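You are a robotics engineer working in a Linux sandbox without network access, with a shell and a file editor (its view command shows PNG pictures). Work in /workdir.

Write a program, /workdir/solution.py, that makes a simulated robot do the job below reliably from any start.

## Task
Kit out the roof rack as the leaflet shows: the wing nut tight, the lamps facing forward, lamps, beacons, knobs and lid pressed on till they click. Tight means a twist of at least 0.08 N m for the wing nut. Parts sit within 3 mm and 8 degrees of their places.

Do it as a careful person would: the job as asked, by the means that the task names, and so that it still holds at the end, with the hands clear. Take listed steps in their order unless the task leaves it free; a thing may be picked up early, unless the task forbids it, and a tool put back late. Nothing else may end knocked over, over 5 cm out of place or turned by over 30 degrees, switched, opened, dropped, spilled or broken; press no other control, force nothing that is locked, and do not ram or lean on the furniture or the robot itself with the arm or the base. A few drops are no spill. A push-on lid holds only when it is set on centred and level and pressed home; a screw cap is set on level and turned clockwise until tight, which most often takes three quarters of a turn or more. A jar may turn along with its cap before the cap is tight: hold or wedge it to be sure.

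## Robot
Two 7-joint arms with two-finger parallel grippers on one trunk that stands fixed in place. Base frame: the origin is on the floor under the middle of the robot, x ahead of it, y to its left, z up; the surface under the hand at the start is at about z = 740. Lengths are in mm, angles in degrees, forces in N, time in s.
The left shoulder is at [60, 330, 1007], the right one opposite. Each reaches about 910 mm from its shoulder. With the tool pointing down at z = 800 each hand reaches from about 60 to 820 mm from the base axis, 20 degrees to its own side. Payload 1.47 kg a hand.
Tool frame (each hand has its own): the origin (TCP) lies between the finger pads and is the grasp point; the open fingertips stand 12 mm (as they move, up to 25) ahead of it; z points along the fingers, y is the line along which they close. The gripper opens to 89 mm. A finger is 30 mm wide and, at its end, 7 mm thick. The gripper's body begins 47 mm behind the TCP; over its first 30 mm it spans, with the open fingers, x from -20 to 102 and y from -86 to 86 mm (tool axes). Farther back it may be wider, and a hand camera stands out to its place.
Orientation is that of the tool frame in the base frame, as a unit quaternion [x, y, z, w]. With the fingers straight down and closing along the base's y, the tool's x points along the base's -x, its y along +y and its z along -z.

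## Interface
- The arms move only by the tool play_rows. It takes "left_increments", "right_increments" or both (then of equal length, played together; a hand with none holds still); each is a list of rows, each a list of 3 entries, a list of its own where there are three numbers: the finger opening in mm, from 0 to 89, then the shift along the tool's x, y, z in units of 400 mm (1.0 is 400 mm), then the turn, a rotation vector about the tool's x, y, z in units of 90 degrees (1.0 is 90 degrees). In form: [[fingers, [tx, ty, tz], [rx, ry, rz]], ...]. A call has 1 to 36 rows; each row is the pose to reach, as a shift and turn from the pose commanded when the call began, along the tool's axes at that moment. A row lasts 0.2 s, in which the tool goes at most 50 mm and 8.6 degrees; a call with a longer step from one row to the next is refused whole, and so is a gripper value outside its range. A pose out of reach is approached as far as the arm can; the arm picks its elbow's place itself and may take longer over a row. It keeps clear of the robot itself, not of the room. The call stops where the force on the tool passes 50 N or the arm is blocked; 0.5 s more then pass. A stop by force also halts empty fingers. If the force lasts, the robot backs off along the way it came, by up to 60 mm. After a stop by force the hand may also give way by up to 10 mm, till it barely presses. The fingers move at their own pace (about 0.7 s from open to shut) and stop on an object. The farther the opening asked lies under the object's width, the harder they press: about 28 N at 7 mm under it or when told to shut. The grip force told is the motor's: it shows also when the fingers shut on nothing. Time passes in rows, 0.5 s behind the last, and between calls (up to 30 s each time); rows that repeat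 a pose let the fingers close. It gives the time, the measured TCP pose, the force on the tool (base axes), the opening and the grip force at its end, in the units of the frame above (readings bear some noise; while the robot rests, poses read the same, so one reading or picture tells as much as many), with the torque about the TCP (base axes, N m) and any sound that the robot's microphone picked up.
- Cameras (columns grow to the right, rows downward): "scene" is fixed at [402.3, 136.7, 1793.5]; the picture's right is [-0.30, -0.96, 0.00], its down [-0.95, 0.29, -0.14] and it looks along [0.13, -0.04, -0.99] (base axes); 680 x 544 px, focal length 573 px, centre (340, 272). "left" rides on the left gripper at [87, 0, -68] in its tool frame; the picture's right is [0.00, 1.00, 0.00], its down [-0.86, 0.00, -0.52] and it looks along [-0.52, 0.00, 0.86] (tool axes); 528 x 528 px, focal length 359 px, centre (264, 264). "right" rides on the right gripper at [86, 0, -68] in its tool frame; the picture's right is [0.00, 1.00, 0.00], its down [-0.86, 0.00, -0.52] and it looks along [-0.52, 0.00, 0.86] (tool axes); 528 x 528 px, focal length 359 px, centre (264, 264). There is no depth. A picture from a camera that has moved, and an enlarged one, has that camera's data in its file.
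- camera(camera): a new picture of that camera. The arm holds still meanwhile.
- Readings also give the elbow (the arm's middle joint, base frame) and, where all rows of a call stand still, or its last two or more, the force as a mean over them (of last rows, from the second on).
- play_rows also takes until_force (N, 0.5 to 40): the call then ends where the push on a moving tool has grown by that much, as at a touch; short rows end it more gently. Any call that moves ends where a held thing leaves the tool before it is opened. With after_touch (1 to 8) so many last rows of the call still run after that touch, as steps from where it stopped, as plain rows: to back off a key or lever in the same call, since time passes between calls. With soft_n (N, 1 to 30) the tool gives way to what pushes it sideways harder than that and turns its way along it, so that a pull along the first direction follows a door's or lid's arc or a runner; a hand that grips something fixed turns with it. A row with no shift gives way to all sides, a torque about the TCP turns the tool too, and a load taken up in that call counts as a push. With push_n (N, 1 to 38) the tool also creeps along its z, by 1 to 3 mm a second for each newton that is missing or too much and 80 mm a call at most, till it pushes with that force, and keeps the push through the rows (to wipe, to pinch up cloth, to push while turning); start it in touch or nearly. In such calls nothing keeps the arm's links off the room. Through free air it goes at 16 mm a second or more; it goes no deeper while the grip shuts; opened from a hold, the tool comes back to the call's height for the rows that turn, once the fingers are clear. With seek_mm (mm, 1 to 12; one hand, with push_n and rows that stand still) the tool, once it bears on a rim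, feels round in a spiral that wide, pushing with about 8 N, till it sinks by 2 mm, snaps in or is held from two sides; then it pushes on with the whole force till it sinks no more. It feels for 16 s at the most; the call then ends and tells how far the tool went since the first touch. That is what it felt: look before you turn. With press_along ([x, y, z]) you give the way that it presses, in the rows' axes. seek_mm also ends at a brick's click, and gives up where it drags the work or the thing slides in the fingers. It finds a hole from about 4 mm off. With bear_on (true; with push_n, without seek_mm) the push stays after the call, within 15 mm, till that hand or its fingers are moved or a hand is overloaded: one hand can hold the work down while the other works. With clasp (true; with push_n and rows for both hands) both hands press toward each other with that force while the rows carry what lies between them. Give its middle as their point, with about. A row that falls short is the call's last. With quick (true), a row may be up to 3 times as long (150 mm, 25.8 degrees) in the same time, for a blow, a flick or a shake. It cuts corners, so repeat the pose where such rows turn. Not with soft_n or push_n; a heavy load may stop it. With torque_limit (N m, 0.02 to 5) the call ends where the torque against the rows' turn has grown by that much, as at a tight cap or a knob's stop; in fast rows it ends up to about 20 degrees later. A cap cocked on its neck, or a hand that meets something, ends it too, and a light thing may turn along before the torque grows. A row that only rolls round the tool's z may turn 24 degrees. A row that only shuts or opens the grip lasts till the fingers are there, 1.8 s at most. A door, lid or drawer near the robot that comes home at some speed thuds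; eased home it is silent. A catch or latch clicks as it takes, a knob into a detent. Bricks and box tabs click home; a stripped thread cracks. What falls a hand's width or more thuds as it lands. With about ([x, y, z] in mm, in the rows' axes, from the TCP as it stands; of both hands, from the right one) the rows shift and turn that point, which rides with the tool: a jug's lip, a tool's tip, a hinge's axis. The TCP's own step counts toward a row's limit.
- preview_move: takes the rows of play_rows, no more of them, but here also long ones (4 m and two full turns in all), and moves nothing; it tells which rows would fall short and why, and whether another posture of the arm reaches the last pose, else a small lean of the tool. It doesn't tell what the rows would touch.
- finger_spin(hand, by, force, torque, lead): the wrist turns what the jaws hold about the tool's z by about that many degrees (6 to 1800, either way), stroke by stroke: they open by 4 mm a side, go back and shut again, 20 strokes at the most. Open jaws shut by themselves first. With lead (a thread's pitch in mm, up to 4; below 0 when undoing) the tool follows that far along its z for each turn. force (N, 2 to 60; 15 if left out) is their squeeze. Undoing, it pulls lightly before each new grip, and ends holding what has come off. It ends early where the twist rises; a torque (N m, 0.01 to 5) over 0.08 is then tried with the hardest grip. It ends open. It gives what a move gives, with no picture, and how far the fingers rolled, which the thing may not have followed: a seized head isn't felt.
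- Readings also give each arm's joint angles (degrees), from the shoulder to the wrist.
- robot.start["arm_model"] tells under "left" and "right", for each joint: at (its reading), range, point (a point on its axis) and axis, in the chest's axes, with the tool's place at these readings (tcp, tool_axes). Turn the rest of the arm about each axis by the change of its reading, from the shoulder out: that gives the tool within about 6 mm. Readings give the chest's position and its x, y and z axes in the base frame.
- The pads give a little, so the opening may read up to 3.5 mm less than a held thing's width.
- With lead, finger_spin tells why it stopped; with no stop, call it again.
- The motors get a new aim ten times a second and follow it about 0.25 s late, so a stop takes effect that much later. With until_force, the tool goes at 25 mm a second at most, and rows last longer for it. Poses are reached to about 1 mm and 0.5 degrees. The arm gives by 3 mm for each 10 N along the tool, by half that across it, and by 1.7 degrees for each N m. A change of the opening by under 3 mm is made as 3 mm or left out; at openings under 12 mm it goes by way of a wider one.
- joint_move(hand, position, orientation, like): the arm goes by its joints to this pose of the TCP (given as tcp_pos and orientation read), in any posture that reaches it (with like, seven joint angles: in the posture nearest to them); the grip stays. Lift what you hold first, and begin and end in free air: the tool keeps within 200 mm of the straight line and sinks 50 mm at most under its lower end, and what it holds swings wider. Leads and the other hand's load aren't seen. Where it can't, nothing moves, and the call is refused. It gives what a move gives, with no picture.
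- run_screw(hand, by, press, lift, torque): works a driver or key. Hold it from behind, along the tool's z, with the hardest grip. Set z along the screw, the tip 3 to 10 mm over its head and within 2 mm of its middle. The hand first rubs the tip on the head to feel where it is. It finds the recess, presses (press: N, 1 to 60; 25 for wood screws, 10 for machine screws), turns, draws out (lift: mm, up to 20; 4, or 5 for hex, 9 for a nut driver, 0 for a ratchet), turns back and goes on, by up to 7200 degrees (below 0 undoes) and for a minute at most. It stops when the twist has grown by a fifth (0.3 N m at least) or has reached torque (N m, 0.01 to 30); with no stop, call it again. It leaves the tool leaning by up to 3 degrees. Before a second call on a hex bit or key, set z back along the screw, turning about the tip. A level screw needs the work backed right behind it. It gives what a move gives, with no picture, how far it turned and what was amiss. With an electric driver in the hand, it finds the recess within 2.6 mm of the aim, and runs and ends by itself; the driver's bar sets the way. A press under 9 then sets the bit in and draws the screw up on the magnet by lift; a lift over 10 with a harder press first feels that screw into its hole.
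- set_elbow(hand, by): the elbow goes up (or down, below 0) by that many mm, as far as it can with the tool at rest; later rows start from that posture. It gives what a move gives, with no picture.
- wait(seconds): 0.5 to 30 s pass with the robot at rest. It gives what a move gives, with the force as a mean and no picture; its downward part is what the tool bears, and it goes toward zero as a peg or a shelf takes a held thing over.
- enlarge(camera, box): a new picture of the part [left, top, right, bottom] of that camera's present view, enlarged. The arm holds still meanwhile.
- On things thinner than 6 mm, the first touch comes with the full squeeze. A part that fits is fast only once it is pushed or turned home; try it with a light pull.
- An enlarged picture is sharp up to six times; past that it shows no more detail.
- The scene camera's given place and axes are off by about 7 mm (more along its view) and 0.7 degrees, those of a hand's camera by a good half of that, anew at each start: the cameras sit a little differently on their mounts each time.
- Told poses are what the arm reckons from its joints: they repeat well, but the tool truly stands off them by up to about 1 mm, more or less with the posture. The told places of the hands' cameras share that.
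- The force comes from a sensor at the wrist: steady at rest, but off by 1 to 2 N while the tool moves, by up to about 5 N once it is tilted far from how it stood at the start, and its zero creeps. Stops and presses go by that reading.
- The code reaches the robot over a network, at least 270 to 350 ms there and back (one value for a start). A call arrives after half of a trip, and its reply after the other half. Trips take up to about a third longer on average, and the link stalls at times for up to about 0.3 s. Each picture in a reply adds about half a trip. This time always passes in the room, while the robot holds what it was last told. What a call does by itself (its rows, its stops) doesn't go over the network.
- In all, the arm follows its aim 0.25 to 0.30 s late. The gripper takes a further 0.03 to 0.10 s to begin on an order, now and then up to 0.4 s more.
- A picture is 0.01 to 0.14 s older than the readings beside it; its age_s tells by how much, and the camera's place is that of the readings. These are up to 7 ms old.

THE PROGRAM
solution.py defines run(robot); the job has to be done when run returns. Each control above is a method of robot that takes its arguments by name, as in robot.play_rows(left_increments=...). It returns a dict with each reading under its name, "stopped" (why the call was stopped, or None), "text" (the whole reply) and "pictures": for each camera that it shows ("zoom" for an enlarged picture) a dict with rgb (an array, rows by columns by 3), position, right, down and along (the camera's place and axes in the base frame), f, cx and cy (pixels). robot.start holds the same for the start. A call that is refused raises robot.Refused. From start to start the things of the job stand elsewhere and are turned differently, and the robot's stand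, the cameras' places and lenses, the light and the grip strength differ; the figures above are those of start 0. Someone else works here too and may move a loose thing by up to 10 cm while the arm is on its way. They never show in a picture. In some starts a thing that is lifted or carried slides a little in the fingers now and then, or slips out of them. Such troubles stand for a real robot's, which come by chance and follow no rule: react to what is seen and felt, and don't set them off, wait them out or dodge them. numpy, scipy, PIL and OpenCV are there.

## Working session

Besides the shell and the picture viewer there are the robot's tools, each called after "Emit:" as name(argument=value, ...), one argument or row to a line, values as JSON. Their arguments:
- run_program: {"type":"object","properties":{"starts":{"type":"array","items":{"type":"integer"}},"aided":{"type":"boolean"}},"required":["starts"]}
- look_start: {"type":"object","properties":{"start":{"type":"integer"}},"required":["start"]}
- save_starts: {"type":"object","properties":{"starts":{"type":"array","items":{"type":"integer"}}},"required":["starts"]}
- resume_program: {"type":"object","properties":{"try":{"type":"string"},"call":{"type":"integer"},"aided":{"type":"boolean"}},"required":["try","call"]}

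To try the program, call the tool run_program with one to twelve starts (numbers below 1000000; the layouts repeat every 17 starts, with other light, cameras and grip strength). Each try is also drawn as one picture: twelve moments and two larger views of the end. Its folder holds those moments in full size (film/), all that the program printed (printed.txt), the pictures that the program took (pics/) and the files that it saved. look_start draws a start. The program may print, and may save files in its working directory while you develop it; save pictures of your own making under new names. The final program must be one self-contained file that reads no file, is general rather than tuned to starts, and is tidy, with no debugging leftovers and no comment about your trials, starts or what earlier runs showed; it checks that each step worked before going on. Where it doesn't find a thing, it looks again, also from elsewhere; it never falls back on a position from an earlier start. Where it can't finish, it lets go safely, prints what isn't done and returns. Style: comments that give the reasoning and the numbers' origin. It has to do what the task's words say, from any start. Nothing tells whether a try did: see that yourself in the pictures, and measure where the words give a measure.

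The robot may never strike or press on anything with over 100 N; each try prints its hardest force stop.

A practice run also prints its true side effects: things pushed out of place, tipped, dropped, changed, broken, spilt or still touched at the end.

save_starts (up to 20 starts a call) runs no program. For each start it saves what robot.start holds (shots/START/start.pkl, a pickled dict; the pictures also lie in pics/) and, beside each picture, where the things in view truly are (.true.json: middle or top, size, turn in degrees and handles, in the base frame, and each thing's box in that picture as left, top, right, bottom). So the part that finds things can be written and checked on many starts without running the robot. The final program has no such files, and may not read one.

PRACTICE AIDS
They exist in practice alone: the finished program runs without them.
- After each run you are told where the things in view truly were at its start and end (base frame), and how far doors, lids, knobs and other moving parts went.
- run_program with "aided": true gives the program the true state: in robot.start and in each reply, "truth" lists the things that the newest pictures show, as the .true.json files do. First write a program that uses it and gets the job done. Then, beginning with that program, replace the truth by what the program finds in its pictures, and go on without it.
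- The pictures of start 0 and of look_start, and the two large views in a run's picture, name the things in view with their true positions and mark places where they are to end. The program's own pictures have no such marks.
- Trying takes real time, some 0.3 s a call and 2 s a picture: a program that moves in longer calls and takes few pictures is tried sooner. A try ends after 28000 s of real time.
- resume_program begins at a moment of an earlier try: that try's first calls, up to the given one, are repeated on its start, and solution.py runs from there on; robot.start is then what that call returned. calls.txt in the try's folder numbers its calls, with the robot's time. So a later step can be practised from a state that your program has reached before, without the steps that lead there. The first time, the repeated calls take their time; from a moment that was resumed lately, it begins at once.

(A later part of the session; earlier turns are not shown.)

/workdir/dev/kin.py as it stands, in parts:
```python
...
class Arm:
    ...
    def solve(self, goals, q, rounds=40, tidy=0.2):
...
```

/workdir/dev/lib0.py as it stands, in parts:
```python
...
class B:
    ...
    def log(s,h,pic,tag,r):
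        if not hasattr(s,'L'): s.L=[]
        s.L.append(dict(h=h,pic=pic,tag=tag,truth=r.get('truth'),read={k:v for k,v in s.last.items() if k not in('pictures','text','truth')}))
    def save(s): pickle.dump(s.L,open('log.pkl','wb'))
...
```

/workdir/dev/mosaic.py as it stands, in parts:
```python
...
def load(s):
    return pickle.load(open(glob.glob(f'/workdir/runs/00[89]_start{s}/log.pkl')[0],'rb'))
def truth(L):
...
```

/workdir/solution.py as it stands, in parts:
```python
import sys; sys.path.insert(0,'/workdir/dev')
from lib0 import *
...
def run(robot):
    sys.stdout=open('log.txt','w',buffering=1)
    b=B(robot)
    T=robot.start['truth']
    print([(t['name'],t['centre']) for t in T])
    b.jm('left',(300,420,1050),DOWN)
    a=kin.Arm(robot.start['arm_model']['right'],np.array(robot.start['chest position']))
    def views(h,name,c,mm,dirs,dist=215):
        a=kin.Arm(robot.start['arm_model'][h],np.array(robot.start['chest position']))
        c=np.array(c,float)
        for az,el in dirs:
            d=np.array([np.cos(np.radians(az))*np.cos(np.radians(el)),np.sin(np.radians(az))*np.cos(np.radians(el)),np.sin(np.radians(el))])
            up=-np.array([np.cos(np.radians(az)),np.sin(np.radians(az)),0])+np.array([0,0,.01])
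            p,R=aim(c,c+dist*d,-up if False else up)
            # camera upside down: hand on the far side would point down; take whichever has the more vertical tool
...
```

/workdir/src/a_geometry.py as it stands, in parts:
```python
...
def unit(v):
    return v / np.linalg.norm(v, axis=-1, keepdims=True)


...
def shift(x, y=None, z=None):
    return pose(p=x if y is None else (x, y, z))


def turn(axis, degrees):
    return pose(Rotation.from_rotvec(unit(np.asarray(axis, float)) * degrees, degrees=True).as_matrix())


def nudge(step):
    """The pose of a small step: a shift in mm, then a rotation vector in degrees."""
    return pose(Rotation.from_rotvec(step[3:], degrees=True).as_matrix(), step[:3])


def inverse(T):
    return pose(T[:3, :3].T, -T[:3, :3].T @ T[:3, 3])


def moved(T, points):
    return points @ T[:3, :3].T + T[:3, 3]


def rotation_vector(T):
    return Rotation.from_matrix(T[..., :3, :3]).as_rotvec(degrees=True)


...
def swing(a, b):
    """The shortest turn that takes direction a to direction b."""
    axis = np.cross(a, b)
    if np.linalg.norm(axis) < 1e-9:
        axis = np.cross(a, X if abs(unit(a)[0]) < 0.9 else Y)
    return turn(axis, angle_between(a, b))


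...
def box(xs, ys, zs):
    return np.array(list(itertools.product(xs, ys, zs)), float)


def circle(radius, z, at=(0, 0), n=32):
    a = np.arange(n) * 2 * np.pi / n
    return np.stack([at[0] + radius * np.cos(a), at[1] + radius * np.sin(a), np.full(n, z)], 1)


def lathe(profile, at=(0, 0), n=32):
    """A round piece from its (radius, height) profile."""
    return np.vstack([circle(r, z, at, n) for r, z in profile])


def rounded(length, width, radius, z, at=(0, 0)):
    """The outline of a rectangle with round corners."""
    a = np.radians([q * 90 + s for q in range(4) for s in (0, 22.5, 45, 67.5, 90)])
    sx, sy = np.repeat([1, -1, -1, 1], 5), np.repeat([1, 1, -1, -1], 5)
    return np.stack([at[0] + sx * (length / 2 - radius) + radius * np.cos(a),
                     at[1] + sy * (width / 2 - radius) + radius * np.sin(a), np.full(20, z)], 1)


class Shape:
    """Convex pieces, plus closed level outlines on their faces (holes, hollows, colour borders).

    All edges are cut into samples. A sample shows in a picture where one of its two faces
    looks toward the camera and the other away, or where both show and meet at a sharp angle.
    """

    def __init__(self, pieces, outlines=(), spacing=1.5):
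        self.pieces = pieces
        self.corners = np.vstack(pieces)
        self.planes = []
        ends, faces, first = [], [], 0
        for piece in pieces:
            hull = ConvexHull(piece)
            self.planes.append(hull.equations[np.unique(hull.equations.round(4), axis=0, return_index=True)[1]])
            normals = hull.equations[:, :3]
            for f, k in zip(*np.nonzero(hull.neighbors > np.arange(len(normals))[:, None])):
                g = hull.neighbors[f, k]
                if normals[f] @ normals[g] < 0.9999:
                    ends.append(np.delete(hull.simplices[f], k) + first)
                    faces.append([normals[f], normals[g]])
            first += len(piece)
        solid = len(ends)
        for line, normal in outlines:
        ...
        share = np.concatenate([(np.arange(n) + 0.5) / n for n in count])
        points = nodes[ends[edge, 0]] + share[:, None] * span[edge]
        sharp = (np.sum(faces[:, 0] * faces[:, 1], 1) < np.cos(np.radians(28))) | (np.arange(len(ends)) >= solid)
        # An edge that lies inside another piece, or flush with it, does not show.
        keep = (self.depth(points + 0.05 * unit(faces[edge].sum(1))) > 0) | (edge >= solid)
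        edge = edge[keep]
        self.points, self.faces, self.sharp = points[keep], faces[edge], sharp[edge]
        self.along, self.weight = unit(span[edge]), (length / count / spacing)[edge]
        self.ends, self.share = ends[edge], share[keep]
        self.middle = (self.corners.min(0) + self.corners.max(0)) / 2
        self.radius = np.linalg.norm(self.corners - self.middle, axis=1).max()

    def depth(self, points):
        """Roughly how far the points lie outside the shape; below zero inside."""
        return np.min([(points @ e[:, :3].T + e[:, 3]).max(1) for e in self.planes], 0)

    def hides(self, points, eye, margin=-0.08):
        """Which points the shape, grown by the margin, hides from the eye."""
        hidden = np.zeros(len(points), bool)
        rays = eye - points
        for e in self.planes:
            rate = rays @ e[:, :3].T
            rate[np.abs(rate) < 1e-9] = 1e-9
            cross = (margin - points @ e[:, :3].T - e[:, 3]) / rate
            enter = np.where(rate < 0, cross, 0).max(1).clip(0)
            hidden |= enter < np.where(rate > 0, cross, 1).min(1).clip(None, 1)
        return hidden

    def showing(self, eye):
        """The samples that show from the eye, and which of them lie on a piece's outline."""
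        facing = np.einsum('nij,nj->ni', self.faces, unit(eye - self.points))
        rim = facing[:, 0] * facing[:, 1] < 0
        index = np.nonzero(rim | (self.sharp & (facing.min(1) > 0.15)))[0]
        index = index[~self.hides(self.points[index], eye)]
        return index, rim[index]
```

View /workdir/view/a.png

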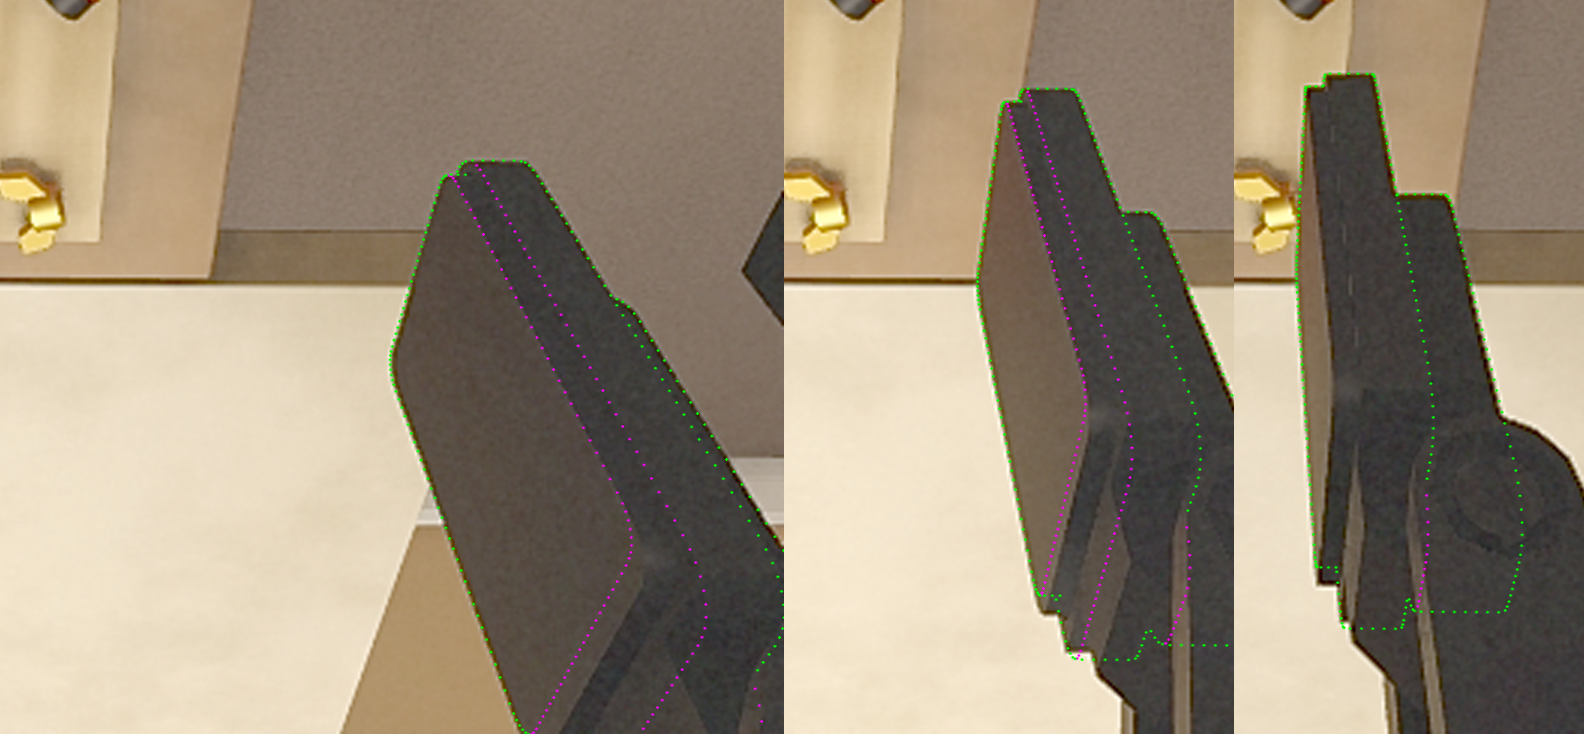

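```bash
cd /workdir && cat > src/b_models.py <<'EOF'


# ---------------------------------------------------------------------------------------------
# The hand, in the tool frame. Sizes are measured from pictures of it.
# ---------------------------------------------------------------------------------------------

def fingertip(gap):
    """How far the fingertips stand ahead of the TCP: they swing on links 55 mm long."""
    return -29.9 + np.sqrt(55 ** 2 - (gap / 2 - 9) ** 2)


def finger_poses(gap):
    return [shift(0, side * gap / 2, fingertip(gap)) @ turn(Z, 90 - 90 * side) for side in (1, -1)]


def slab(width, top, tip, radius, ys):
    return np.vstack([rounded(width, tip - top, radius, y, (0, (top + tip) / 2))[:, [0, 2, 1]] for y in ys])


# Pad, plate and rib of one finger, from the middle of the pad's lower edge.
FINGER = Shape([slab(29.2, -38, -1.3, 2.7, (0.1, 2.1)), slab(31.8, -42, 0, 4, (2.1, 7)),
                slab(15.6, -45, -8.8, 4.6, (7, 14))], spacing=1)
FINGER.drop(FINGER.points[:, 2] < -30)

# The hand camera as the robot tells it: picture's right, down and along, and its place.
MOUNT = shift(86.5, 0, -68) @ turn(Y, -31.16) @ turn(Z, 90)


def jaw_pieces(gap):
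    """Both fingers and the links that carry them, as plain blocks."""
    half, tip = gap / 2, fingertip(gap)
    pivots = [(20, -76), (35, -91), (half + 11, tip - 46), (half + 26, tip - 61)]
    links = np.array([(x, y + 8 * np.cos(a), z + 8 * np.sin(a)) for x in (-19, 19) for y, z in pivots
                      for a in np.arange(8) * np.pi / 4])
    jaw = [box((-15, 15), (half, half + 7), (tip - 42, tip)),
           box((-8, 8), (half + 7, half + 14), (tip - 45, tip - 8)), links]
    return jaw + [piece * [1, -1, 1] for piece in jaw]


# The gripper's body and flange, the box on its back, the camera and its bracket.
BODY_PIECES = [np.vstack([box((-22, 22), (-52, 52), [-47]), box((-38, 38), (-53, 53), (-150, -185))]),
               box((-57, -30), (-18, 18), (-119, -82)),
               moved(shift(92, 0, -83) @ turn(Y, -31), box((-14, 14), (-14, 14), (-14, 14))),
               box((30, 100), (-14, 14), (-125, -90))]


# ---------------------------------------------------------------------------------------------
# The rack and what stands fixed round it, measured from pictures. The rack's frame lies in the
# middle of its deck: x from the lamp bar to the beacon posts, y to the left of that.
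# ---------------------------------------------------------------------------------------------

TABLE, BOARD = -30, -21


def pin(at, radius, foot, top):
    return lathe([(radius, foot), (radius, top - 0.7), (radius - 0.7, top)], at, 16)


def frame(at, length, width, height):
    """Four walls, 2.9 mm thick, round a hollow."""
    (x, y), a, b = at, length / 2, width / 2
    return ([box((x - a - 2.9, x + a + 2.9), (y + s * b, y + s * (b + 2.9)), (0, height)) for s in (1, -1)]
            + [box((x + s * a, x + s * (a + 2.9)), (y - b, y + b), (0, height)) for s in (1, -1)])


def rail(start, end):
    section = moved(swing(Z, np.subtract(end, start)), circle(2.2, 0, n=16))
    return np.vstack([section + start, section + end])


STUD, COOLER_FRAME, BIG_RING, SMALL_RING = (58, 27), (-32, 42), (-32, -18), (-32, -58)
LADDER_PINS, POSTS = [(17, -52), (89, -52)], [(118, 68), (118, -68)]
CAN_FRAMES, LAMP_PINS = [(-86, y) for y in (50, 0, -50)], [(-128, y) for y in (57, 19, -19, -57)]

RACK = Shape([pin(STUD, 2.9, 0, 41), box((-134.8, -121.3), (-81.7, 81.7), (0, 12.8)),
              lathe([(17.5, 0), (17.5, 9)], BIG_RING), lathe([(10.9, 0), (10.9, 9)], SMALL_RING),
              rail((-120, 82, 11.3), (124, 82, 11.3)), rail((-120, -82, 11.3), (124, -82, 11.3)),
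              rail((129.2, -72, 11.3), (129.2, 72, 11.3))]
             + [box((x - 5.9, x + 5.9), (y - 11.9, y + 11.9), (0, 7)) for x, y in LADDER_PINS]
             + [pin(at, 2.45, 7, 27) for at in LADDER_PINS]
             + [lathe([(6.8, 0), (6.8, 13)], at) for at in POSTS] + [pin(at, 2.3, 13, 19.3) for at in POSTS]
             + [pin(at, 2.45, 12.8, 20) for at in LAMP_PINS]
             + frame(COOLER_FRAME, 37.1, 55.2, 6.2)
             + [wall for at in CAN_FRAMES for wall in frame(at, 18.15, 36.25, 7)],
             [(circle(15, 9, BIG_RING), Z), (circle(8.4, 9, SMALL_RING), Z)], spacing=2.5)
EOF
python3 - <<'EOF'
s=open('/workdir/src/a_geometry.py').read()
s=s.replace("""        self.ends, self.share = ends[edge], share[keep]
""","""        self.ends, self.share = ends[edge], share[keep]  # DEV
""")
s=s.replace('''    def depth(self, points):''','''    def drop(self, unwanted):
        """Leaves out the samples of edges that the real thing does not have."""
        for name in 'points', 'faces', 'sharp', 'along', 'weight':
            setattr(self, name, getattr(self, name)[~unwanted])

    def depth(self, points):''')
open('/workdir/src/a_geometry.py','w').write(s)
EOF
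cat > src/c_vision.py <<'EOF'


# ---------------------------------------------------------------------------------------------
# Pictures, and fitting shapes to their edges.
# ---------------------------------------------------------------------------------------------

class Lens:
    """What has been learnt about one hand's camera: its true place on the hand, and its grey."""

    def __init__(self):
        self.mount, self.grey = MOUNT, np.full(3, 110.0)


class View:
    """One picture of a hand camera."""

    def __init__(self, picture, lens, gap):
        axes = Rotation.from_matrix(np.array([picture[k] for k in ('right', 'down', 'along')]).T)
        self.tool = pose(axes.as_matrix(), picture['position']) @ inverse(MOUNT)
        self.rgb, self.lens, self.gap = picture['rgb'], lens, gap
        self.f, self.centre = picture['f'], np.array([picture['cx'], picture['cy']])
        self.size = np.array(self.rgb.shape[1::-1])
        self.smooth = cv2.GaussianBlur(self.rgb.astype('f4'), (0, 0), 0.6)
        self.jaws = hull_planes(jaw_pieces(gap))

    @property
    def pose(self):
        return self.tool @ self.lens.mount

    def project(self, points):
        """Pixels of points that are given in the camera's frame."""
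        return self.centre + self.f * points[..., :2] / np.maximum(points[..., 2:], 1)

    def pixels(self, points):
        return self.project(moved(inverse(self.pose), points))

    def behind_jaws(self, points):
        """Which points, given in the camera's frame, the fingers hide."""
        return hidden(self.jaws, moved(self.lens.mount, points), self.lens.mount[:3, 3], 1.0)

    def edges(self, shape, T, reach, veiled):
        """Searches across each edge sample of a shape, posed in the camera's frame, for the
        three strongest edges within reach (mm). An edge counts in full from a contrast of
        5 % a pixel on, so that a hard shadow cannot outweigh the faint edge of a dark thing."""
        index = shape.showing(inverse(T)[:3, 3])
        points = moved(T, shape.points[index])
        scale = self.f / np.maximum(points[:, 2], 1)
        uv = self.project(points)
        tangent = self.project(moved(T, shape.points[index] + shape.along[index])) - uv
        keep = (uv > 3).all(1) & (uv < self.size - 3).all(1) & (np.linalg.norm(tangent, axis=1) > 0.3 * scale)
        keep[keep] = ~veiled(points[keep])
        if not keep.any():
            return None
        index, uv, scale, tangent = index[keep], uv[keep], scale[keep], unit(tangent[keep])
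        normal = tangent[:, ::-1] * [1, -1]
        span = reach * np.median(scale) + 2
        step = max(0.5, span / 24)
        across = np.arange(-np.ceil(span / step), np.ceil(span / step) + 1) * step
        profile = 0
        for along in -1.5, -0.5, 0.5, 1.5:
            at = (uv + along * max(1, step) * tangent - 0.5)[:, None] + across[:, None] * normal[:, None]
            profile = profile + cv2.remap(self.smooth, at.astype('f4'), None, cv2.INTER_LINEAR,
                                          borderMode=cv2.BORDER_REPLICATE) / 4
        slope = np.linalg.norm(ndimage.gaussian_filter1d(profile, 1.3, 1, 1, mode='nearest'), axis=2)
        light = ndimage.uniform_filter1d(profile.mean(2), 9, 1, mode='nearest')[:, 1:-1]
        a, b, c = slope[:, :-2], slope[:, 1:-1], slope[:, 2:]
        contrast = np.where((b > a) & (b >= c), b / (light + 20), 0)
        peak = across[1:-1] + step / 2 * (a - c) / np.minimum(a - 2 * b + c, -1e-6)
        best = np.argsort(-contrast, 1)[:, :3]
        contrast = np.take_along_axis(contrast, best, 1)
        return dict(index=index, uv=uv, normal=normal / scale[:, None], scale=scale,
                    offset=np.take_along_axis(peak, best, 1) / scale[:, None],
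                    strength=np.minimum(contrast / 0.05, 1) * (contrast > 0.008), weight=shape.weight[index])


def fit_edges(sights, place, spread, reaches, slide=False):
    """Finds the numbers x for which shapes, posed by place(x), lie on the edges in their pictures.

    A sight is (view, shape, veiled), and place(x) gives each shape's pose in its camera's frame.
    spread says how far each number is likely to lie from zero; reaches, how far to search in
    each round (mm). With slide, the first round begins with the best of a grid of the first
    three numbers. Returns x, the edge samples found and those sought, a sum for each sight."""
    x, prior = np.zeros(len(spread)), 1 / np.square(spread)
    for reach in reaches:
        poses = place(x)
        nudged = [place(x + 0.02 * e) for e in np.eye(len(x))]
        rows = []
        for k, (view, shape, veiled) in enumerate(sights):
            found = view.edges(shape, poses[k], reach, veiled)
            if found is not None:
                stack = np.array([T[k] for T in nudged])
                points = shape.points[found['index']] @ stack[:, :3, :3].transpose(0, 2, 1) + stack[:, None, :3, 3]
                rate = np.sum((view.project(points) - found['uv']) * found['normal'], 2).T / 0.02
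                rows.append([rate, found['offset'], found['strength'], found['weight'], found['scale'],
                             np.full(len(rate), k)])
        if not rows:
            return x, np.zeros(len(sights)), np.zeros(len(sights))
        rate, offset, strength, weight, scale, owner = map(np.concatenate, zip(*rows))
        blur = 0.7 / scale[:, None]

        def match(change, width):
            trust = strength * np.exp(-0.5 * np.square((offset - (rate @ change)[:, None]) / np.maximum(width, blur)))
            pick = np.arange(len(trust)), trust.argmax(1)
            return offset[pick], trust[pick] * weight

        change, widest = np.zeros(len(x)), reach / 1.5
        if slide:
            steps = np.linspace(-reach, reach, 9) * 0.85
            grid = np.pad(list(itertools.product(steps, steps, steps[::2])), ((0, 0), (0, len(x) - 3)))
            change = max(grid, key=lambda g: match(g, reach / 7)[1].sum())
            widest, slide = reach / 5, False
        for width in np.geomspace(widest, widest / 2.5, 5):
            target, trust = match(change, width)
            # Neighbouring samples err alike, so each is taken to be good to 0.4 mm plus its blur.
            firm = rate.T * trust / (0.4 ** 2 + blur[:, 0] ** 2)
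            change = np.linalg.solve(firm @ rate + np.diag(prior), firm @ target - prior * x)
        x = x + change
    return x, np.bincount(owner, match(change, widest / 2)[1], len(sights)), np.bincount(owner, weight, len(sights))


def finger_sights(views):
    sights = [(view, FINGER, lambda points: np.zeros(len(points), bool)) for view in views for _ in range(2)]
    return sights, [T for view in views for T in finger_poses(view.gap)]


def find_fingers(views):
    """A first place of the camera on the hand, from the fingers in its pictures.
    The task puts the camera's error at about 4 mm and 0.4 degrees."""
    sights, fingers = finger_sights(views)
    x, _, _ = fit_edges(sights, lambda x: [inverse(MOUNT @ nudge(x)) @ T for T in fingers],
                        [4] * 3 + [0.3] * 3, (8, 1.5, 0.8), slide=True)
    return MOUNT @ nudge(x)


def calibrate(views, rack_views, rack):
    """Fits the camera's place on the hand and the rack's pose together. The fingers fix where the
    camera sits; the rack, seen from several sides, fixes which way it looks. Each picture may be
    off by the arm's own error of about 0.5 mm. Returns both and the share of the rack's edges found."""
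    sights, fingers = finger_sights(views)
    sights += [(view, RACK, view.behind_jaws) for view in rack_views]
    first = views[0].lens.mount

    def place(x):
        to_camera = inverse(first @ nudge(x[6:12]))
        return ([to_camera @ T for T in fingers]
                + [to_camera @ inverse(view.tool @ nudge(error)) @ rack @ nudge(x[:6])
                   for view, error in zip(rack_views, x[12:].reshape(-1, 6))])

    spread = [9, 9, 9, 0.3, 0.3, 3] + [3] * 3 + [0.5] * 3 + ([0.4] * 3 + [0.08] * 3) * len(rack_views)
    x, found, sought = fit_edges(sights, place, spread, (2, 1.2, 0.8, 0.6))
    n = len(fingers)
    return first @ nudge(x[6:12]), rack @ nudge(x[:6]), found[n:].sum() / max(sought[n:].sum(), 1)
EOF
python3 - <<'EOF'
s=open('/workdir/src/a_geometry.py').read()
a=s.index("    def hides(self"); b=s.index("    def showing(self")
s=s[:a]+s[b:]
s=s.replace('''        """The samples that show from the eye, and which of them lie on a piece's outline."""''','''        """The samples that show from the eye."""''')
s=s.replace('''        index = index[~self.hides(self.points[index], eye)]
        return index, rim[index]''','''        return index[~hidden(self.planes, self.points[index], eye, -0.08)]''')
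s=s.replace('''        self.planes = []
''','''        self.planes = hull_planes(pieces)
''').replace('''            self.planes.append(hull.equations[np.unique(hull.equations.round(4), axis=0, return_index=True)[1]])
''','')
s=s.replace('''class Shape:''','''def hull_planes(pieces):
    """The bounding planes of each piece, as rows of an outward normal and an offset."""
    equations = [ConvexHull(piece).equations for piece in pieces]
    return [e[np.unique(e.round(4), axis=0, return_index=True)[1]] for e in equations]


def hidden(planes, points, eye, margin):
    """Which points the pieces with these planes, grown by the margin, hide from the eye."""
    result = np.zeros(len(points), bool)
    for e in planes:
        here, there = points @ e[:, :3].T + (e[:, 3] - margin), e[:, :3] @ eye + (e[:, 3] - margin)
        near = np.nonzero(~(here[:, there > 0] > 0).any(1))[0]
        here = here[near]
        cross = here / np.where(here == there, 1e-9, here - there)
        result[near] |= np.where(here > 0, cross, 0).max(1) < np.where(there > 0, cross, 1).min(1)
    return result


class Shape:''')
open('/workdir/src/a_geometry.py','w').write(s)
EOF
cp -n runs/011_start0/solution.py /dev/null 2>&1; cat > build.sh <<'EOF'
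#!/bin/bash
cd /workdir; cat src/*.py | grep -v '# DEV$' > dev/sol.py
EOF
chmod +x build.sh; ./build.sh
cat > dev/data.py <<'EOF'
import sys,pickle,glob,time; sys.path.insert(0,'/workdir/dev')
from sol import *
np.set_printoptions(precision=2,suppress=True,linewidth=170)
def load(s): return pickle.load(open(glob.glob(f'/workdir/runs/00[89]_start{s}/log.pkl')[0],'rb'))
def truth(L):
    T={}
    for l in L:
        for t in l['truth'] or []:
            if not any(n==t['name'] and np.linalg.norm(np.subtract(c,t['centre']))<4 for n,c in T): T[t['name'],tuple(t['centre'])]=t
    return list(T.values())
def six(T): return np.r_[T[:3,3],rotation_vector(T)]
def overlay(view,items,zoom=1,gamma=.6):
    im=cv2.resize((255*(view.rgb[...,::-1]/255.)**gamma).astype('u1'),None,fx=zoom,fy=zoom,interpolation=cv2.INTER_CUBIC)
    for shape,T in items:
        C=inverse(view.pose)@T
        for u,v in view.project(moved(C,shape.points[shape.showing(inverse(C)[:3,3])]))*zoom-.5:
            if abs(u)<5000 and abs(v)<5000: cv2.circle(im,(int(u*16),int(v*16)),10,(0,255,0),-1,cv2.LINE_AA,4)
    return im
def sheet(ims,cols,out='/workdir/view/a.png'):
    ims=list(ims)
    while len(ims)%cols: ims.append(np.zeros_like(ims[0]))
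    cv2.imwrite(out,np.vstack([np.hstack(ims[i:i+cols]) for i in range(0,len(ims),cols)]))
EOF
cat > dev/cal.py <<'EOF'
from data import *
out={}
for s in range(102,119):
    L=load(s); T=truth(L)
    lad=max([t for t in T if t['name']=='sand ladder'],key=lambda t:t['centre'][1])['centre']
    o=shift(lad[0]+67,lad[1]-275,770)
    for h in('left','right'):
        t=time.time(); lens=Lens()
        V=[View(l['pic'],lens,l['read'][h+'_finger_gap']) for l in L if l['h']==h]
        lens.mount=find_fingers(V[3:]); m0=lens.mount
        RV=[v for v in V if ((v.pixels(o[:3,3])>60)&(v.pixels(o[:3,3])<468)).all()]
        v=V[4]; x,f,n=fit_edges([(v,RACK,v.behind_jaws)],lambda x:[inverse(v.pose)@o@nudge(x)],[9,9,9,.3,.3,2],(6,2,1),True)
        lens.mount,rack,share=calibrate(V[3:],RV,o@nudge(x))
        print(s,h[0],len(RV),six(inverse(MOUNT)@m0),six(inverse(MOUNT)@lens.mount),six(inverse(o)@rack),round(share,2),round(time.time()-t,1))
        out[s,h]=(lens.mount,rack,o)
pickle.dump(out,open('cal.pkl','wb'))
EOF
cd dev; export OMP_NUM_THREADS=1 OPENBLAS_NUM_THREADS=1; python3 cal.py
```

```text
102 l 4 [ 2.55  1.15 -6.35  0.38 -0.05  0.16] [ 2.5   1.36 -6.45  0.5  -0.02  0.17] [-0.01  0.5  -0.32 -0.13  0.15  0.05] 0.77 0.4
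102 r 4 [ 1.08  2.9  -3.12  0.19  0.14 -0.13] [ 0.84  3.11 -3.21  0.31  0.24 -0.16] [-0.67  0.3  -2.25 -0.17  0.26  0.1 ] 0.76 0.3
103 l 4 [-5.35 -1.57 -2.08 -0.18  0.15 -0.21] [-5.26 -1.78 -2.01 -0.3   0.11 -0.21] [-1.01  0.15 -0.56 -0.15  0.29  0.09] 0.81 0.4
103 r 4 [ 0.07 -3.61  0.2  -0.27  0.08  0.47] [ 0.21 -3.72  0.25 -0.34  0.02  0.49] [-0.49  0.04 -0.55  0.19  0.27  0.19] 0.79 0.4
104 l 4 [-1.17 -0.37  8.4   0.08  0.61 -0.24] [-1.35 -0.53  8.46 -0.02  0.7  -0.25] [ 0.06  1.17 -0.11 -0.07  0.24 -0.02] 0.8 0.4
104 r 4 [-2.01 -0.31  6.29 -0.13 -0.13 -0.26] [-2.02 -0.38  6.31 -0.18 -0.13 -0.28] [-0.92 -0.72 -2.35 -0.25  0.39  0.21] 0.82 0.4
105 l 4 [-2.44 -3.63 -4.94  0.13 -0.13  0.18] [-2.6  -3.55 -4.99  0.18 -0.07  0.16] [-0.22 -0.8   0.53  0.1   0.05  0.03] 0.79 0.4
105 r 4 [-0.95  0.5   1.79  0.08 -0.24  0.36] [-1.08  0.71  1.7   0.2  -0.19  0.34] [-0.36  0.37 -2.09 -0.2   0.34  0.2 ] 0.81 0.4
106 l 3 [ 3.68 -3.93  5.08 -0.04 -0.44  0.19] [ 3.94 -4.07  5.15 -0.11 -0.55  0.23] [ 0.45 -0.6   0.12  0.11  0.22 -0.  ] 0.8 0.3
106 r 3 [-0.99 -1.91 -0.06 -0.21  0.04 -0.07] [-0.91 -2.34  0.11 -0.45  0.01 -0.06] [-0.02  1.85 -0.64  0.1   0.03  0.09] 0.8 0.3
107 l 4 [ 0.3   2.43 -3.35  0.04  0.02  0.04] [ 0.19  2.17 -3.26 -0.1   0.07  0.06] [0.95 0.77 0.45 0.01 0.12 0.11] 0.81 0.4
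107 r 4 [-0.44 -2.79 -5.93  0.24 -0.32  0.11] [-0.3  -2.76 -5.94  0.25 -0.37  0.15] [ 0.35  0.17 -0.01 -0.14  0.13  0.09] 0.8 0.4
108 l 4 [-1.75  1.38 -2.24 -0.06 -0.14  0.42] [-1.4   1.56 -2.33  0.04 -0.28  0.49] [ 1.03  0.86  0.6   0.06  0.22 -0.08] 0.81 0.4
108 r 4 [-0.27 -0.34 -2.87  0.03 -0.17  0.15] [-0.34 -0.4  -2.85 -0.   -0.15  0.1 ] [-0.89  1.39 -2.94 -0.05  0.37 -0.  ] 0.72 0.4
109 l 2 [-0.03  0.53  7.05  0.31  0.09 -0.28] [-0.25  0.22  7.16  0.13  0.2  -0.31] [ 1.32  0.32 -0.15  0.18 -0.1  -0.03] 0.78 0.3
109 r 6 [-2.16 -0.88 -0.04  0.12  0.01  0.41] [-1.89 -0.92 -0.04  0.09 -0.12  0.42] [ 1.    1.16 -0.86  0.01  0.14  0.05] 0.81 0.5
110 l 4 [-0.52 -3.83  1.53 -0.08  0.01 -0.17] [-0.47 -4.2   1.69 -0.29 -0.01 -0.17] [-0.85  0.95 -0.42  0.01  0.14  0.05] 0.71 0.4
110 r 4 [-1.11 -3.86 -4.12  0.18  0.1  -0.29] [-0.96 -3.76 -4.18  0.24  0.04 -0.27] [-0.87  0.53 -1.26  0.01  0.09  0.05] 0.78 0.4
111 l 4 [-2.24 -3.1  -2.56  0.13 -0.2   0.05] [-2.32 -3.34 -2.46 -0.   -0.17  0.03] [-0.86  1.2  -0.12  0.05  0.15  0.08] 0.81 0.4
111 r 4 [ 1.72 -2.65 -5.72 -0.07  0.1   0.12] [ 1.49 -2.49 -5.79  0.01  0.19  0.08] [-1.21  0.08 -1.66 -0.04  0.36  0.25] 0.77 0.4
112 l 4 [-0.51  2.76  5.71  0.12  0.28 -0.09] [-0.37  2.81  5.68  0.15  0.22 -0.06] [-0.87 -0.04 -0.79 -0.04  0.33 -0.03] 0.79 0.4
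112 r 4 [-2.25 -2.16 -3.97 -0.1  -0.3   0.2 ] [-2.17 -2.26 -3.93 -0.16 -0.33  0.21] [ 0.01  0.16 -0.43  0.13  0.2   0.12] 0.82 0.4
113 l 4 [ 0.31  0.67  1.62 -0.04  0.14 -0.31] [ 0.16  0.43  1.72 -0.18  0.21 -0.33] [ 0.08 -0.74 -0.01  0.07  0.38  0.04] 0.8 0.4
113 r 3 [ 2.54 -2.4   7.27  0.23  0.14  0.03] [ 2.95 -3.69  8.72 -0.15 -0.02  0.15] [-0.55 -0.17  1.63 -0.09 -0.01 -0.3 ] 0.8 0.3
114 l 4 [0.56 1.14 2.44 0.06 0.09 0.12] [ 0.71  0.91  2.54 -0.08  0.04  0.16] [ 0.4   0.1  -0.4   0.07  0.24 -0.03] 0.8 0.4
114 r 4 [-1.15  0.71 -2.11  0.09 -0.53 -0.05] [-0.85  0.69 -2.11  0.08 -0.67 -0.02] [ 0.09  0.55 -0.29  0.02  0.14  0.05] 0.82 0.4
115 l 4 [-0.13 -0.31  0.27 -0.13 -0.08  0.18] [-0.27 -0.74  0.44 -0.37 -0.02  0.16] [-0.63 -0.08  1.12 -0.04  0.04  0.09] 0.75 0.4
115 r 4 [-2.34  2.06  5.15  0.36  0.07  0.16] [-2.19  1.99  5.16  0.32 -0.    0.18] [-0.52 -0.48 -0.64 -0.05  0.14  0.03] 0.8 0.4
116 l 4 [-1.27 -3.52 -1.85 -0.01 -0.22  0.06] [-1.33 -3.51 -1.86 -0.01 -0.19  0.05] [-0.66  0.99 -0.4  -0.    0.16 -0.08] 0.81 0.4
116 r 4 [-0.69  0.34 -0.3  -0.27  0.2  -0.11] [-1.04 -0.06 -0.14 -0.5   0.36 -0.12] [-0.51  0.41 -1.15  0.38  0.05  0.01] 0.74 0.4
117 l 4 [ 3.21  1.46 -2.07  0.25  0.17 -0.23] [ 3.4   1.67 -2.13  0.36  0.09 -0.2 ] [ 0.64 -0.27 -0.05  0.01  0.28 -0.12] 0.8 0.4
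117 r 4 [-2.72  2.5  -7.38  0.1  -0.08  0.56] [-2.63  2.09 -7.25 -0.11 -0.11  0.59] [-0.39  0.46 -1.38  0.    0.09 -0.02] 0.81 0.4
118 l 4 [ 1.81  0.68 -1.52  0.23 -0.02 -0.42] [ 1.78  0.63 -1.52  0.21 -0.01 -0.42] [-0.01  1.09 -0.27  0.05  0.14  0.14] 0.81 0.4
118 r 4 [ 1.19 -0.14 -2.99  0.27 -0.15  0.07] [ 1.51 -0.58 -2.83  0.05 -0.27  0.14] [-0.71  1.49 -0.71  0.06 -0.04 -0.02] 0.74 0.4
```

```bash
cd /workdir/dev; export OMP_NUM_THREADS=1 OPENBLAS_NUM_THREADS=1; cat >> data.py <<'EOF'
def views(s):
    cal=pickle.load(open('/workdir/dev/cal.pkl','rb')); L=load(s); lens={}
    for h in('left','right'): lens[h]=Lens(); lens[h].mount=cal[s,h][0]
    V=[View(l['pic'],lens[l['h']],l['read'][l['h']+'_finger_gap']) for l in L]
    for v,l in zip(V,L): v.rack=cal[s,l['h']][1]; v.h=l['h']
    return V,truth(L),cal[s,'left'][2]
def ortho(v,z,us,vs,frame=None):
    U,W=np.meshgrid(us,vs,indexing='ij'); P=moved(v.rack if frame is None else frame,np.stack([U,W,np.full(U.shape,z)],-1).reshape(-1,3))
    uv=v.pixels(P); im=cv2.remap(v.smooth,(uv-.5).reshape(U.shape+(2,)).astype('f4'),None,cv2.INTER_LINEAR)
    bad=(uv<1).any(1)|(uv>527).any(1)|v.behind_jaws(moved(inverse(v.pose),P))
    im[bad.reshape(U.shape)]=np.nan
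    return im
EOF
cat > st.py <<'EOF'
from data import *
import warnings; warnings.simplefilter('ignore')
us=np.arange(260,-240,-1.); vs=np.arange(390,-390,-1.)
out=[]
for z in(-30,-21,-11,0):
    A=[]
    for s in (102,106,107,109,110,114,116):
        V,T,o=views(s); A+=[ortho(v,z,us,vs).astype('f2') for v in V if v.gap<30 or z!=-30]
    A=np.stack(A); m=np.concatenate([np.nanmedian(A[:,i:i+50].astype('f4'),0) for i in range(0,len(us),50)]); del A
    np.save(f'med{z}.npy',m)
    im=(255*(np.nan_to_num(m)[...,::-1]/255)**.6).astype('u1').copy()
    for u in range(-200,260,50): cv2.putText(im,str(u),(0,260-u+4),0,.35,(0,255,0)); im[260-u,30::10]=(0,255,0)
    for v in range(-350,400,50): cv2.putText(im,str(v),(390-v-10,10),0,.35,(0,255,0)); im[15::10,390-v]=(0,255,0)
    out.append(im)
sheet(out,2)
EOF
time python3 st.py
```

```text
real	1m10.094s
user	1m4.207s
sys	0m6.504s
```

View /workdir/view/a.png

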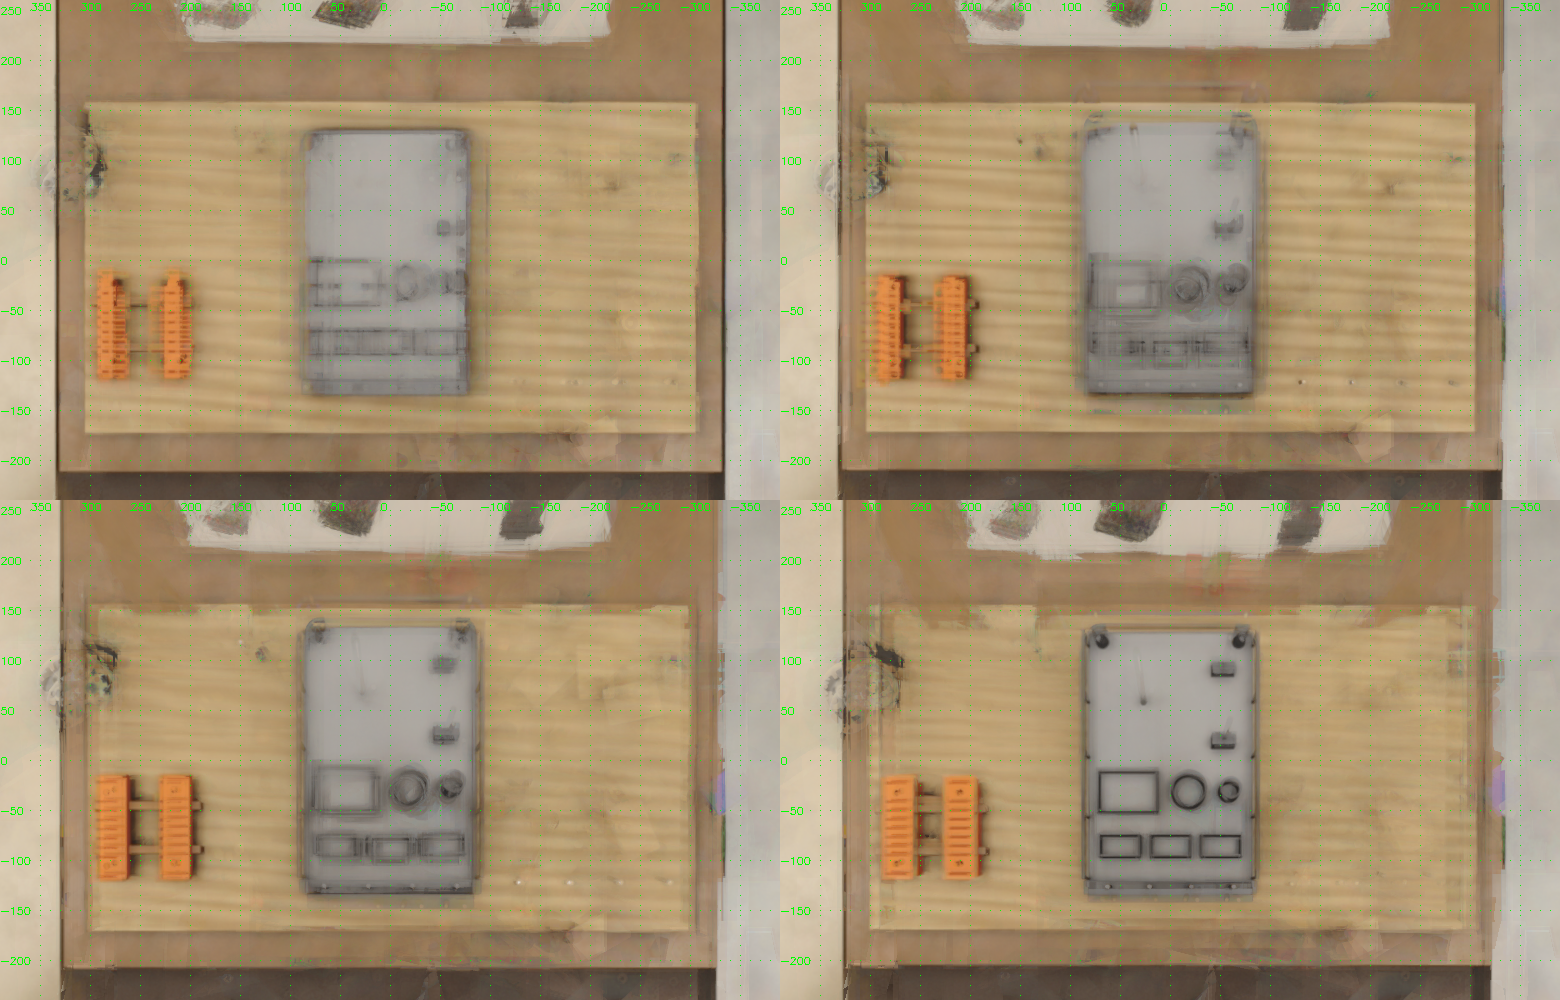

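```bash
cd /workdir/dev; export OMP_NUM_THREADS=1 OPENBLAS_NUM_THREADS=1; python3 - <<'EOF'
from data import *
V,T,o=views(102)
ims=[cv2.resize(overlay(v,[]),(390,390),interpolation=cv2.INTER_AREA) for v in V[:8]]
for s in (1,2,3,5):
    im=cv2.imread(f'/workdir/shots/{s}/pics/000_scene.png'); ims.append(cv2.resize(im,(390,390),interpolation=cv2.INTER_AREA))
sheet(ims,4)
for l in load(102): print(l['tag'],l['pic']['position'],l['pic']['along'])
EOF
```

```text
top 480 270 [ 480.3  270.3 1090.8] [-0.  0. -1.]
top 740 270 [ 739.7  271.8 1090.6] [-0. -0. -1.]
top 740 50 [ 740.1   50.  1090.6] [ 0. -0. -1.]
top 480 50 [ 479.9   50.8 1090.6] [ 0. -0. -1.]
rack 90 75 [ 614.3    6.2 1012.3] [-0.    0.34 -0.94]
rack 0 55 [470.6  69.7 975.6] [ 0.64  0.   -0.77]
top 480 -310 [ 480.4 -310.1 1089.5] [-0.  0. -1.]
top 740 -310 [ 740.4 -309.8 1089.4] [-0. -0. -1.]
top 740 -90 [ 740.5  -90.  1089.7] [-0.  0. -1.]
top 480 -90 [ 480.6  -89.7 1089.1] [-0. -0. -1.]
rack 90 75 [ 613.8  134.5 1010.7] [ 0.   -0.35 -0.94]
rack 0 55 [470.1  70.4 974.3] [ 0.63  0.   -0.77]
```

View /workdir/view/a.png

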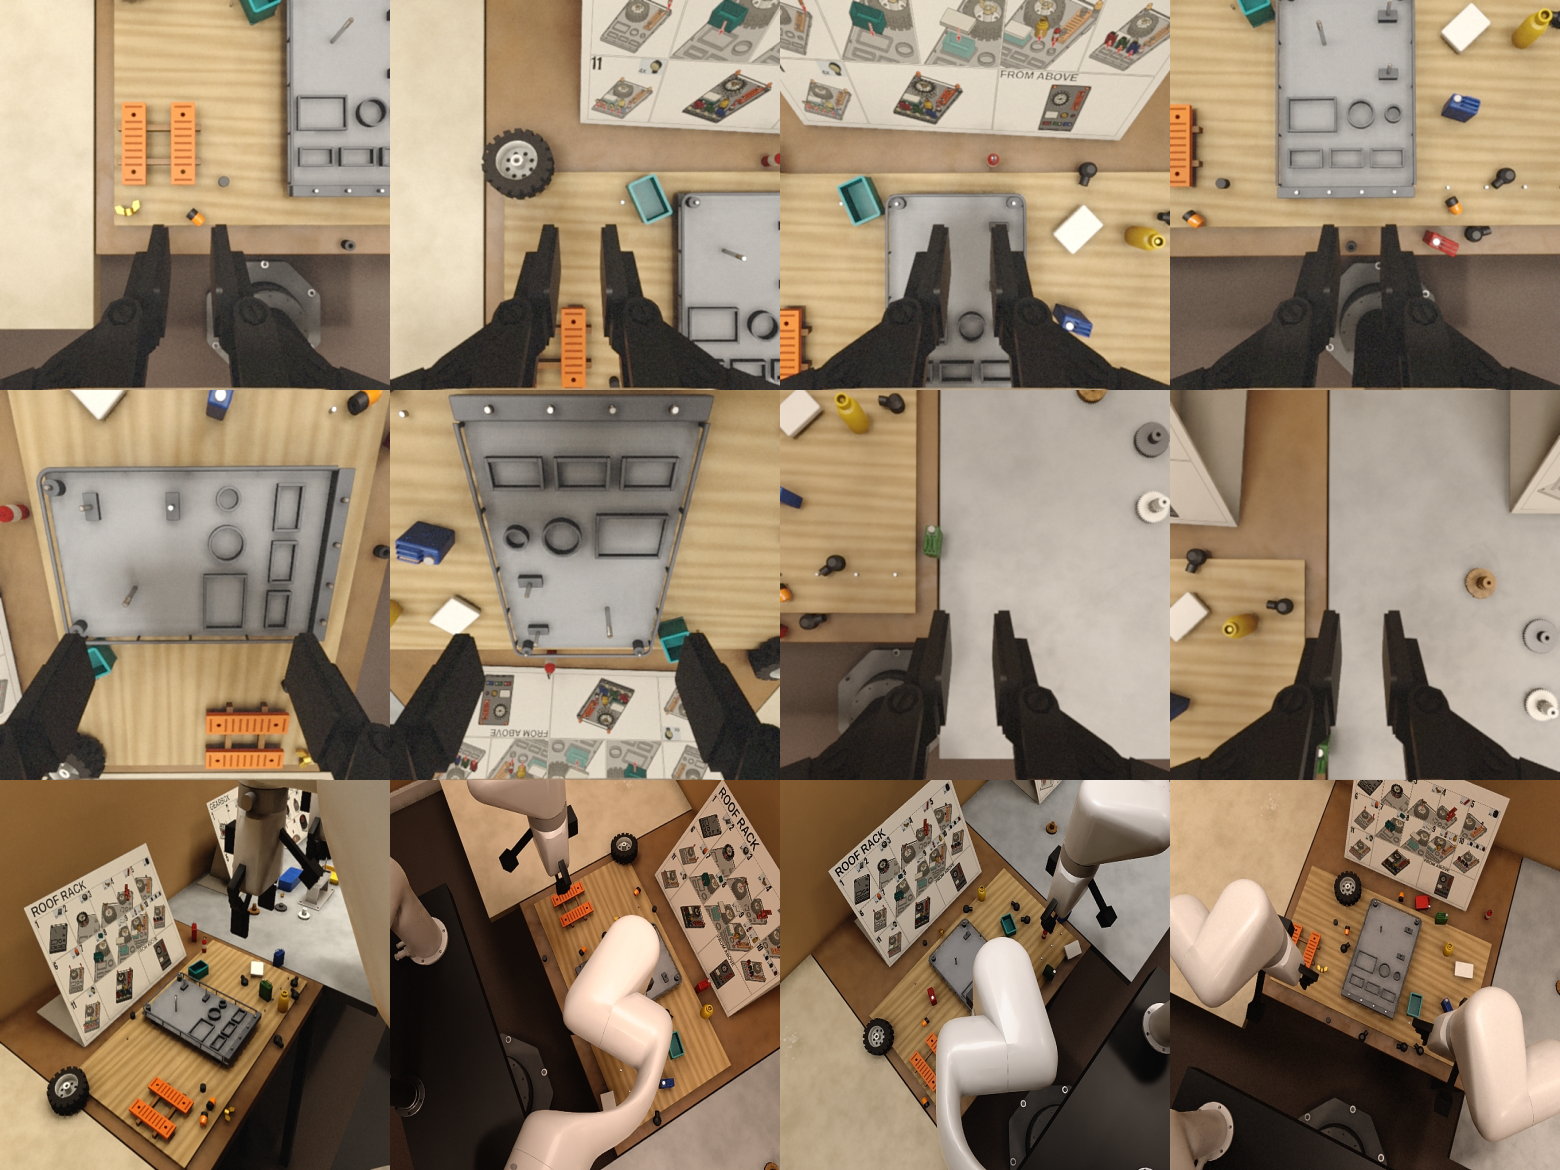

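```bash
cd /workdir/dev; export OMP_NUM_THREADS=1 OPENBLAS_NUM_THREADS=1; cat > st2.py <<'EOF'
from data import *
def line(a,b,n=Z):
    a,b=np.array(a,float),np.array(b,float); s=Shape([box((0,1),(0,1),(-9000,-8999))],[(np.array([a,b]),np.array(n,float))],spacing=6); s.drop(s.points[:,2]<-8000); return s
# straight edges of the station: offset of each across itself
E=dict(bf=((-172,-300,-21),(-172,300,-21),X),bb=((158,-300,-21),(158,300,-21),X),bl=((-170,305,-21),(150,305,-21),Y),br=((-170,-305,-21),(150,-305,-21),Y),
 tf=((-211,-300,-30),(-211,300,-30),X),tl=((-200,331,-30),(250,331,-30),Y),tr=((-200,-331,-30),(250,-331,-30),Y),sl=((-200,335,-30),(250,335,-30),Y),sr=((-200,-335,-30),(250,-335,-30),Y),
 t1=((-42,232,-11),(-42,258,-11),X),t2=((-49,232,-11),(-49,258,-11),X),t3=((-86,232,-11),(-86,258,-11),X),t4=((-93,232,-11),(-93,258,-11),X))
res={k:[] for k in E}; LF=[]
for s in range(102,119):
    V,T,o=views(s); top=[v for v in V if v.gap<30]
    for k,(a,b,d) in E.items():
        sh=line(a,b); x,f,n=fit_edges([(v,sh,v.behind_jaws) for v in top],lambda x:[inverse(v.pose)@v.rack@shift(d*x[0]) for v in top],[5],(2.5,1.5))
        res[k].append(np.dot(a,d)+x[0])
    # leaflet: bottom edge, two sides
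    sh=[line((0,-200,0),(0,200,0)),line((0,0,5),(0,0,300),-X),line((0,0,5),(0,0,300),-X)]
    def poses(x,u,vv,yaw):
        B=shift(u+x[0],vv+x[1],-30)@turn(Z,yaw+x[2]); R=turn(Y,30+x[3])
        return [B,B@shift(0,210+x[4],0)@R,B@shift(0,-210-x[4],0)@R]
    best=None
    for u in(205,218,230):
      for vv in(-15,0,15):
        x,f,n=fit_edges([(v,q,v.behind_jaws) for v in V for q in sh],lambda x:[inverse(v.pose)@v.rack@P for v in V for P in poses(x,u,vv,0)],[15,15,4,5,8],(12,6,3,1.5),True)
        if best is None or f.sum()/n.sum()>best[0]: best=(f.sum()/n.sum(),x+[u,vv,0,30,210])
    print(s,round(best[0],2),best[1],flush=True)
    if s>110: break
print({k:(np.median(v).round(1),np.std(v).round(1)) for k,v in res.items()})
EOF
time python3 st2.py
```

```text
102 0.69 [213.55  -6.4   -3.17  27.37 210.43]
103 0.69 [193.25  14.17  -1.    29.45 206.66]
104 0.69 [216.06  -0.68  -0.16  29.8  206.72]
105 0.58 [214.58 -23.21  -0.47  32.84 206.19]
106 0.62 [220.85  -9.4    1.49  25.29 210.04]
107 0.64 [217.39   5.49  -0.73  27.36 210.26]
108 0.37 [203.13  -0.72   3.72  28.38 207.74]
109 0.71 [214.63  -4.39   0.08  27.97 206.24]
110 0.74 [223.22  -6.8    0.07  28.77 206.07]
111 0.63 [217.45 -22.43   0.53  30.32 207.03]
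{'bf': (np.float64(-171.4), np.float64(0.3)), 'bb': (np.float64(157.6), np.float64(0.4)), 'bl': (np.float64(304.1), np.float64(0.5)), 'br': (np.float64(-304.5), np.float64(0.4)), 'tf': (np.float64(-210.8), np.float64(0.4)), 'tl': (np.float64(331.1), np.float64(0.6)), 'tr': (np.float64(-331.4), np.float64(0.5)), 'sl': (np.float64(335.0), np.float64(0.6)), 'sr': (np.float64(-335.2), np.float64(0.5)), 't1': (np.float64(-41.9), np.float64(0.5)), 't2': (np.float64(-48.7), np.float64(0.5)), 't3': (np.float64(-85.6), np.float64(0.4)), 't4': (np.float64(-92.4), np.float64(0.3))}
real	0m9.779s
user	0m9.668s
sys	0m0.103s
```

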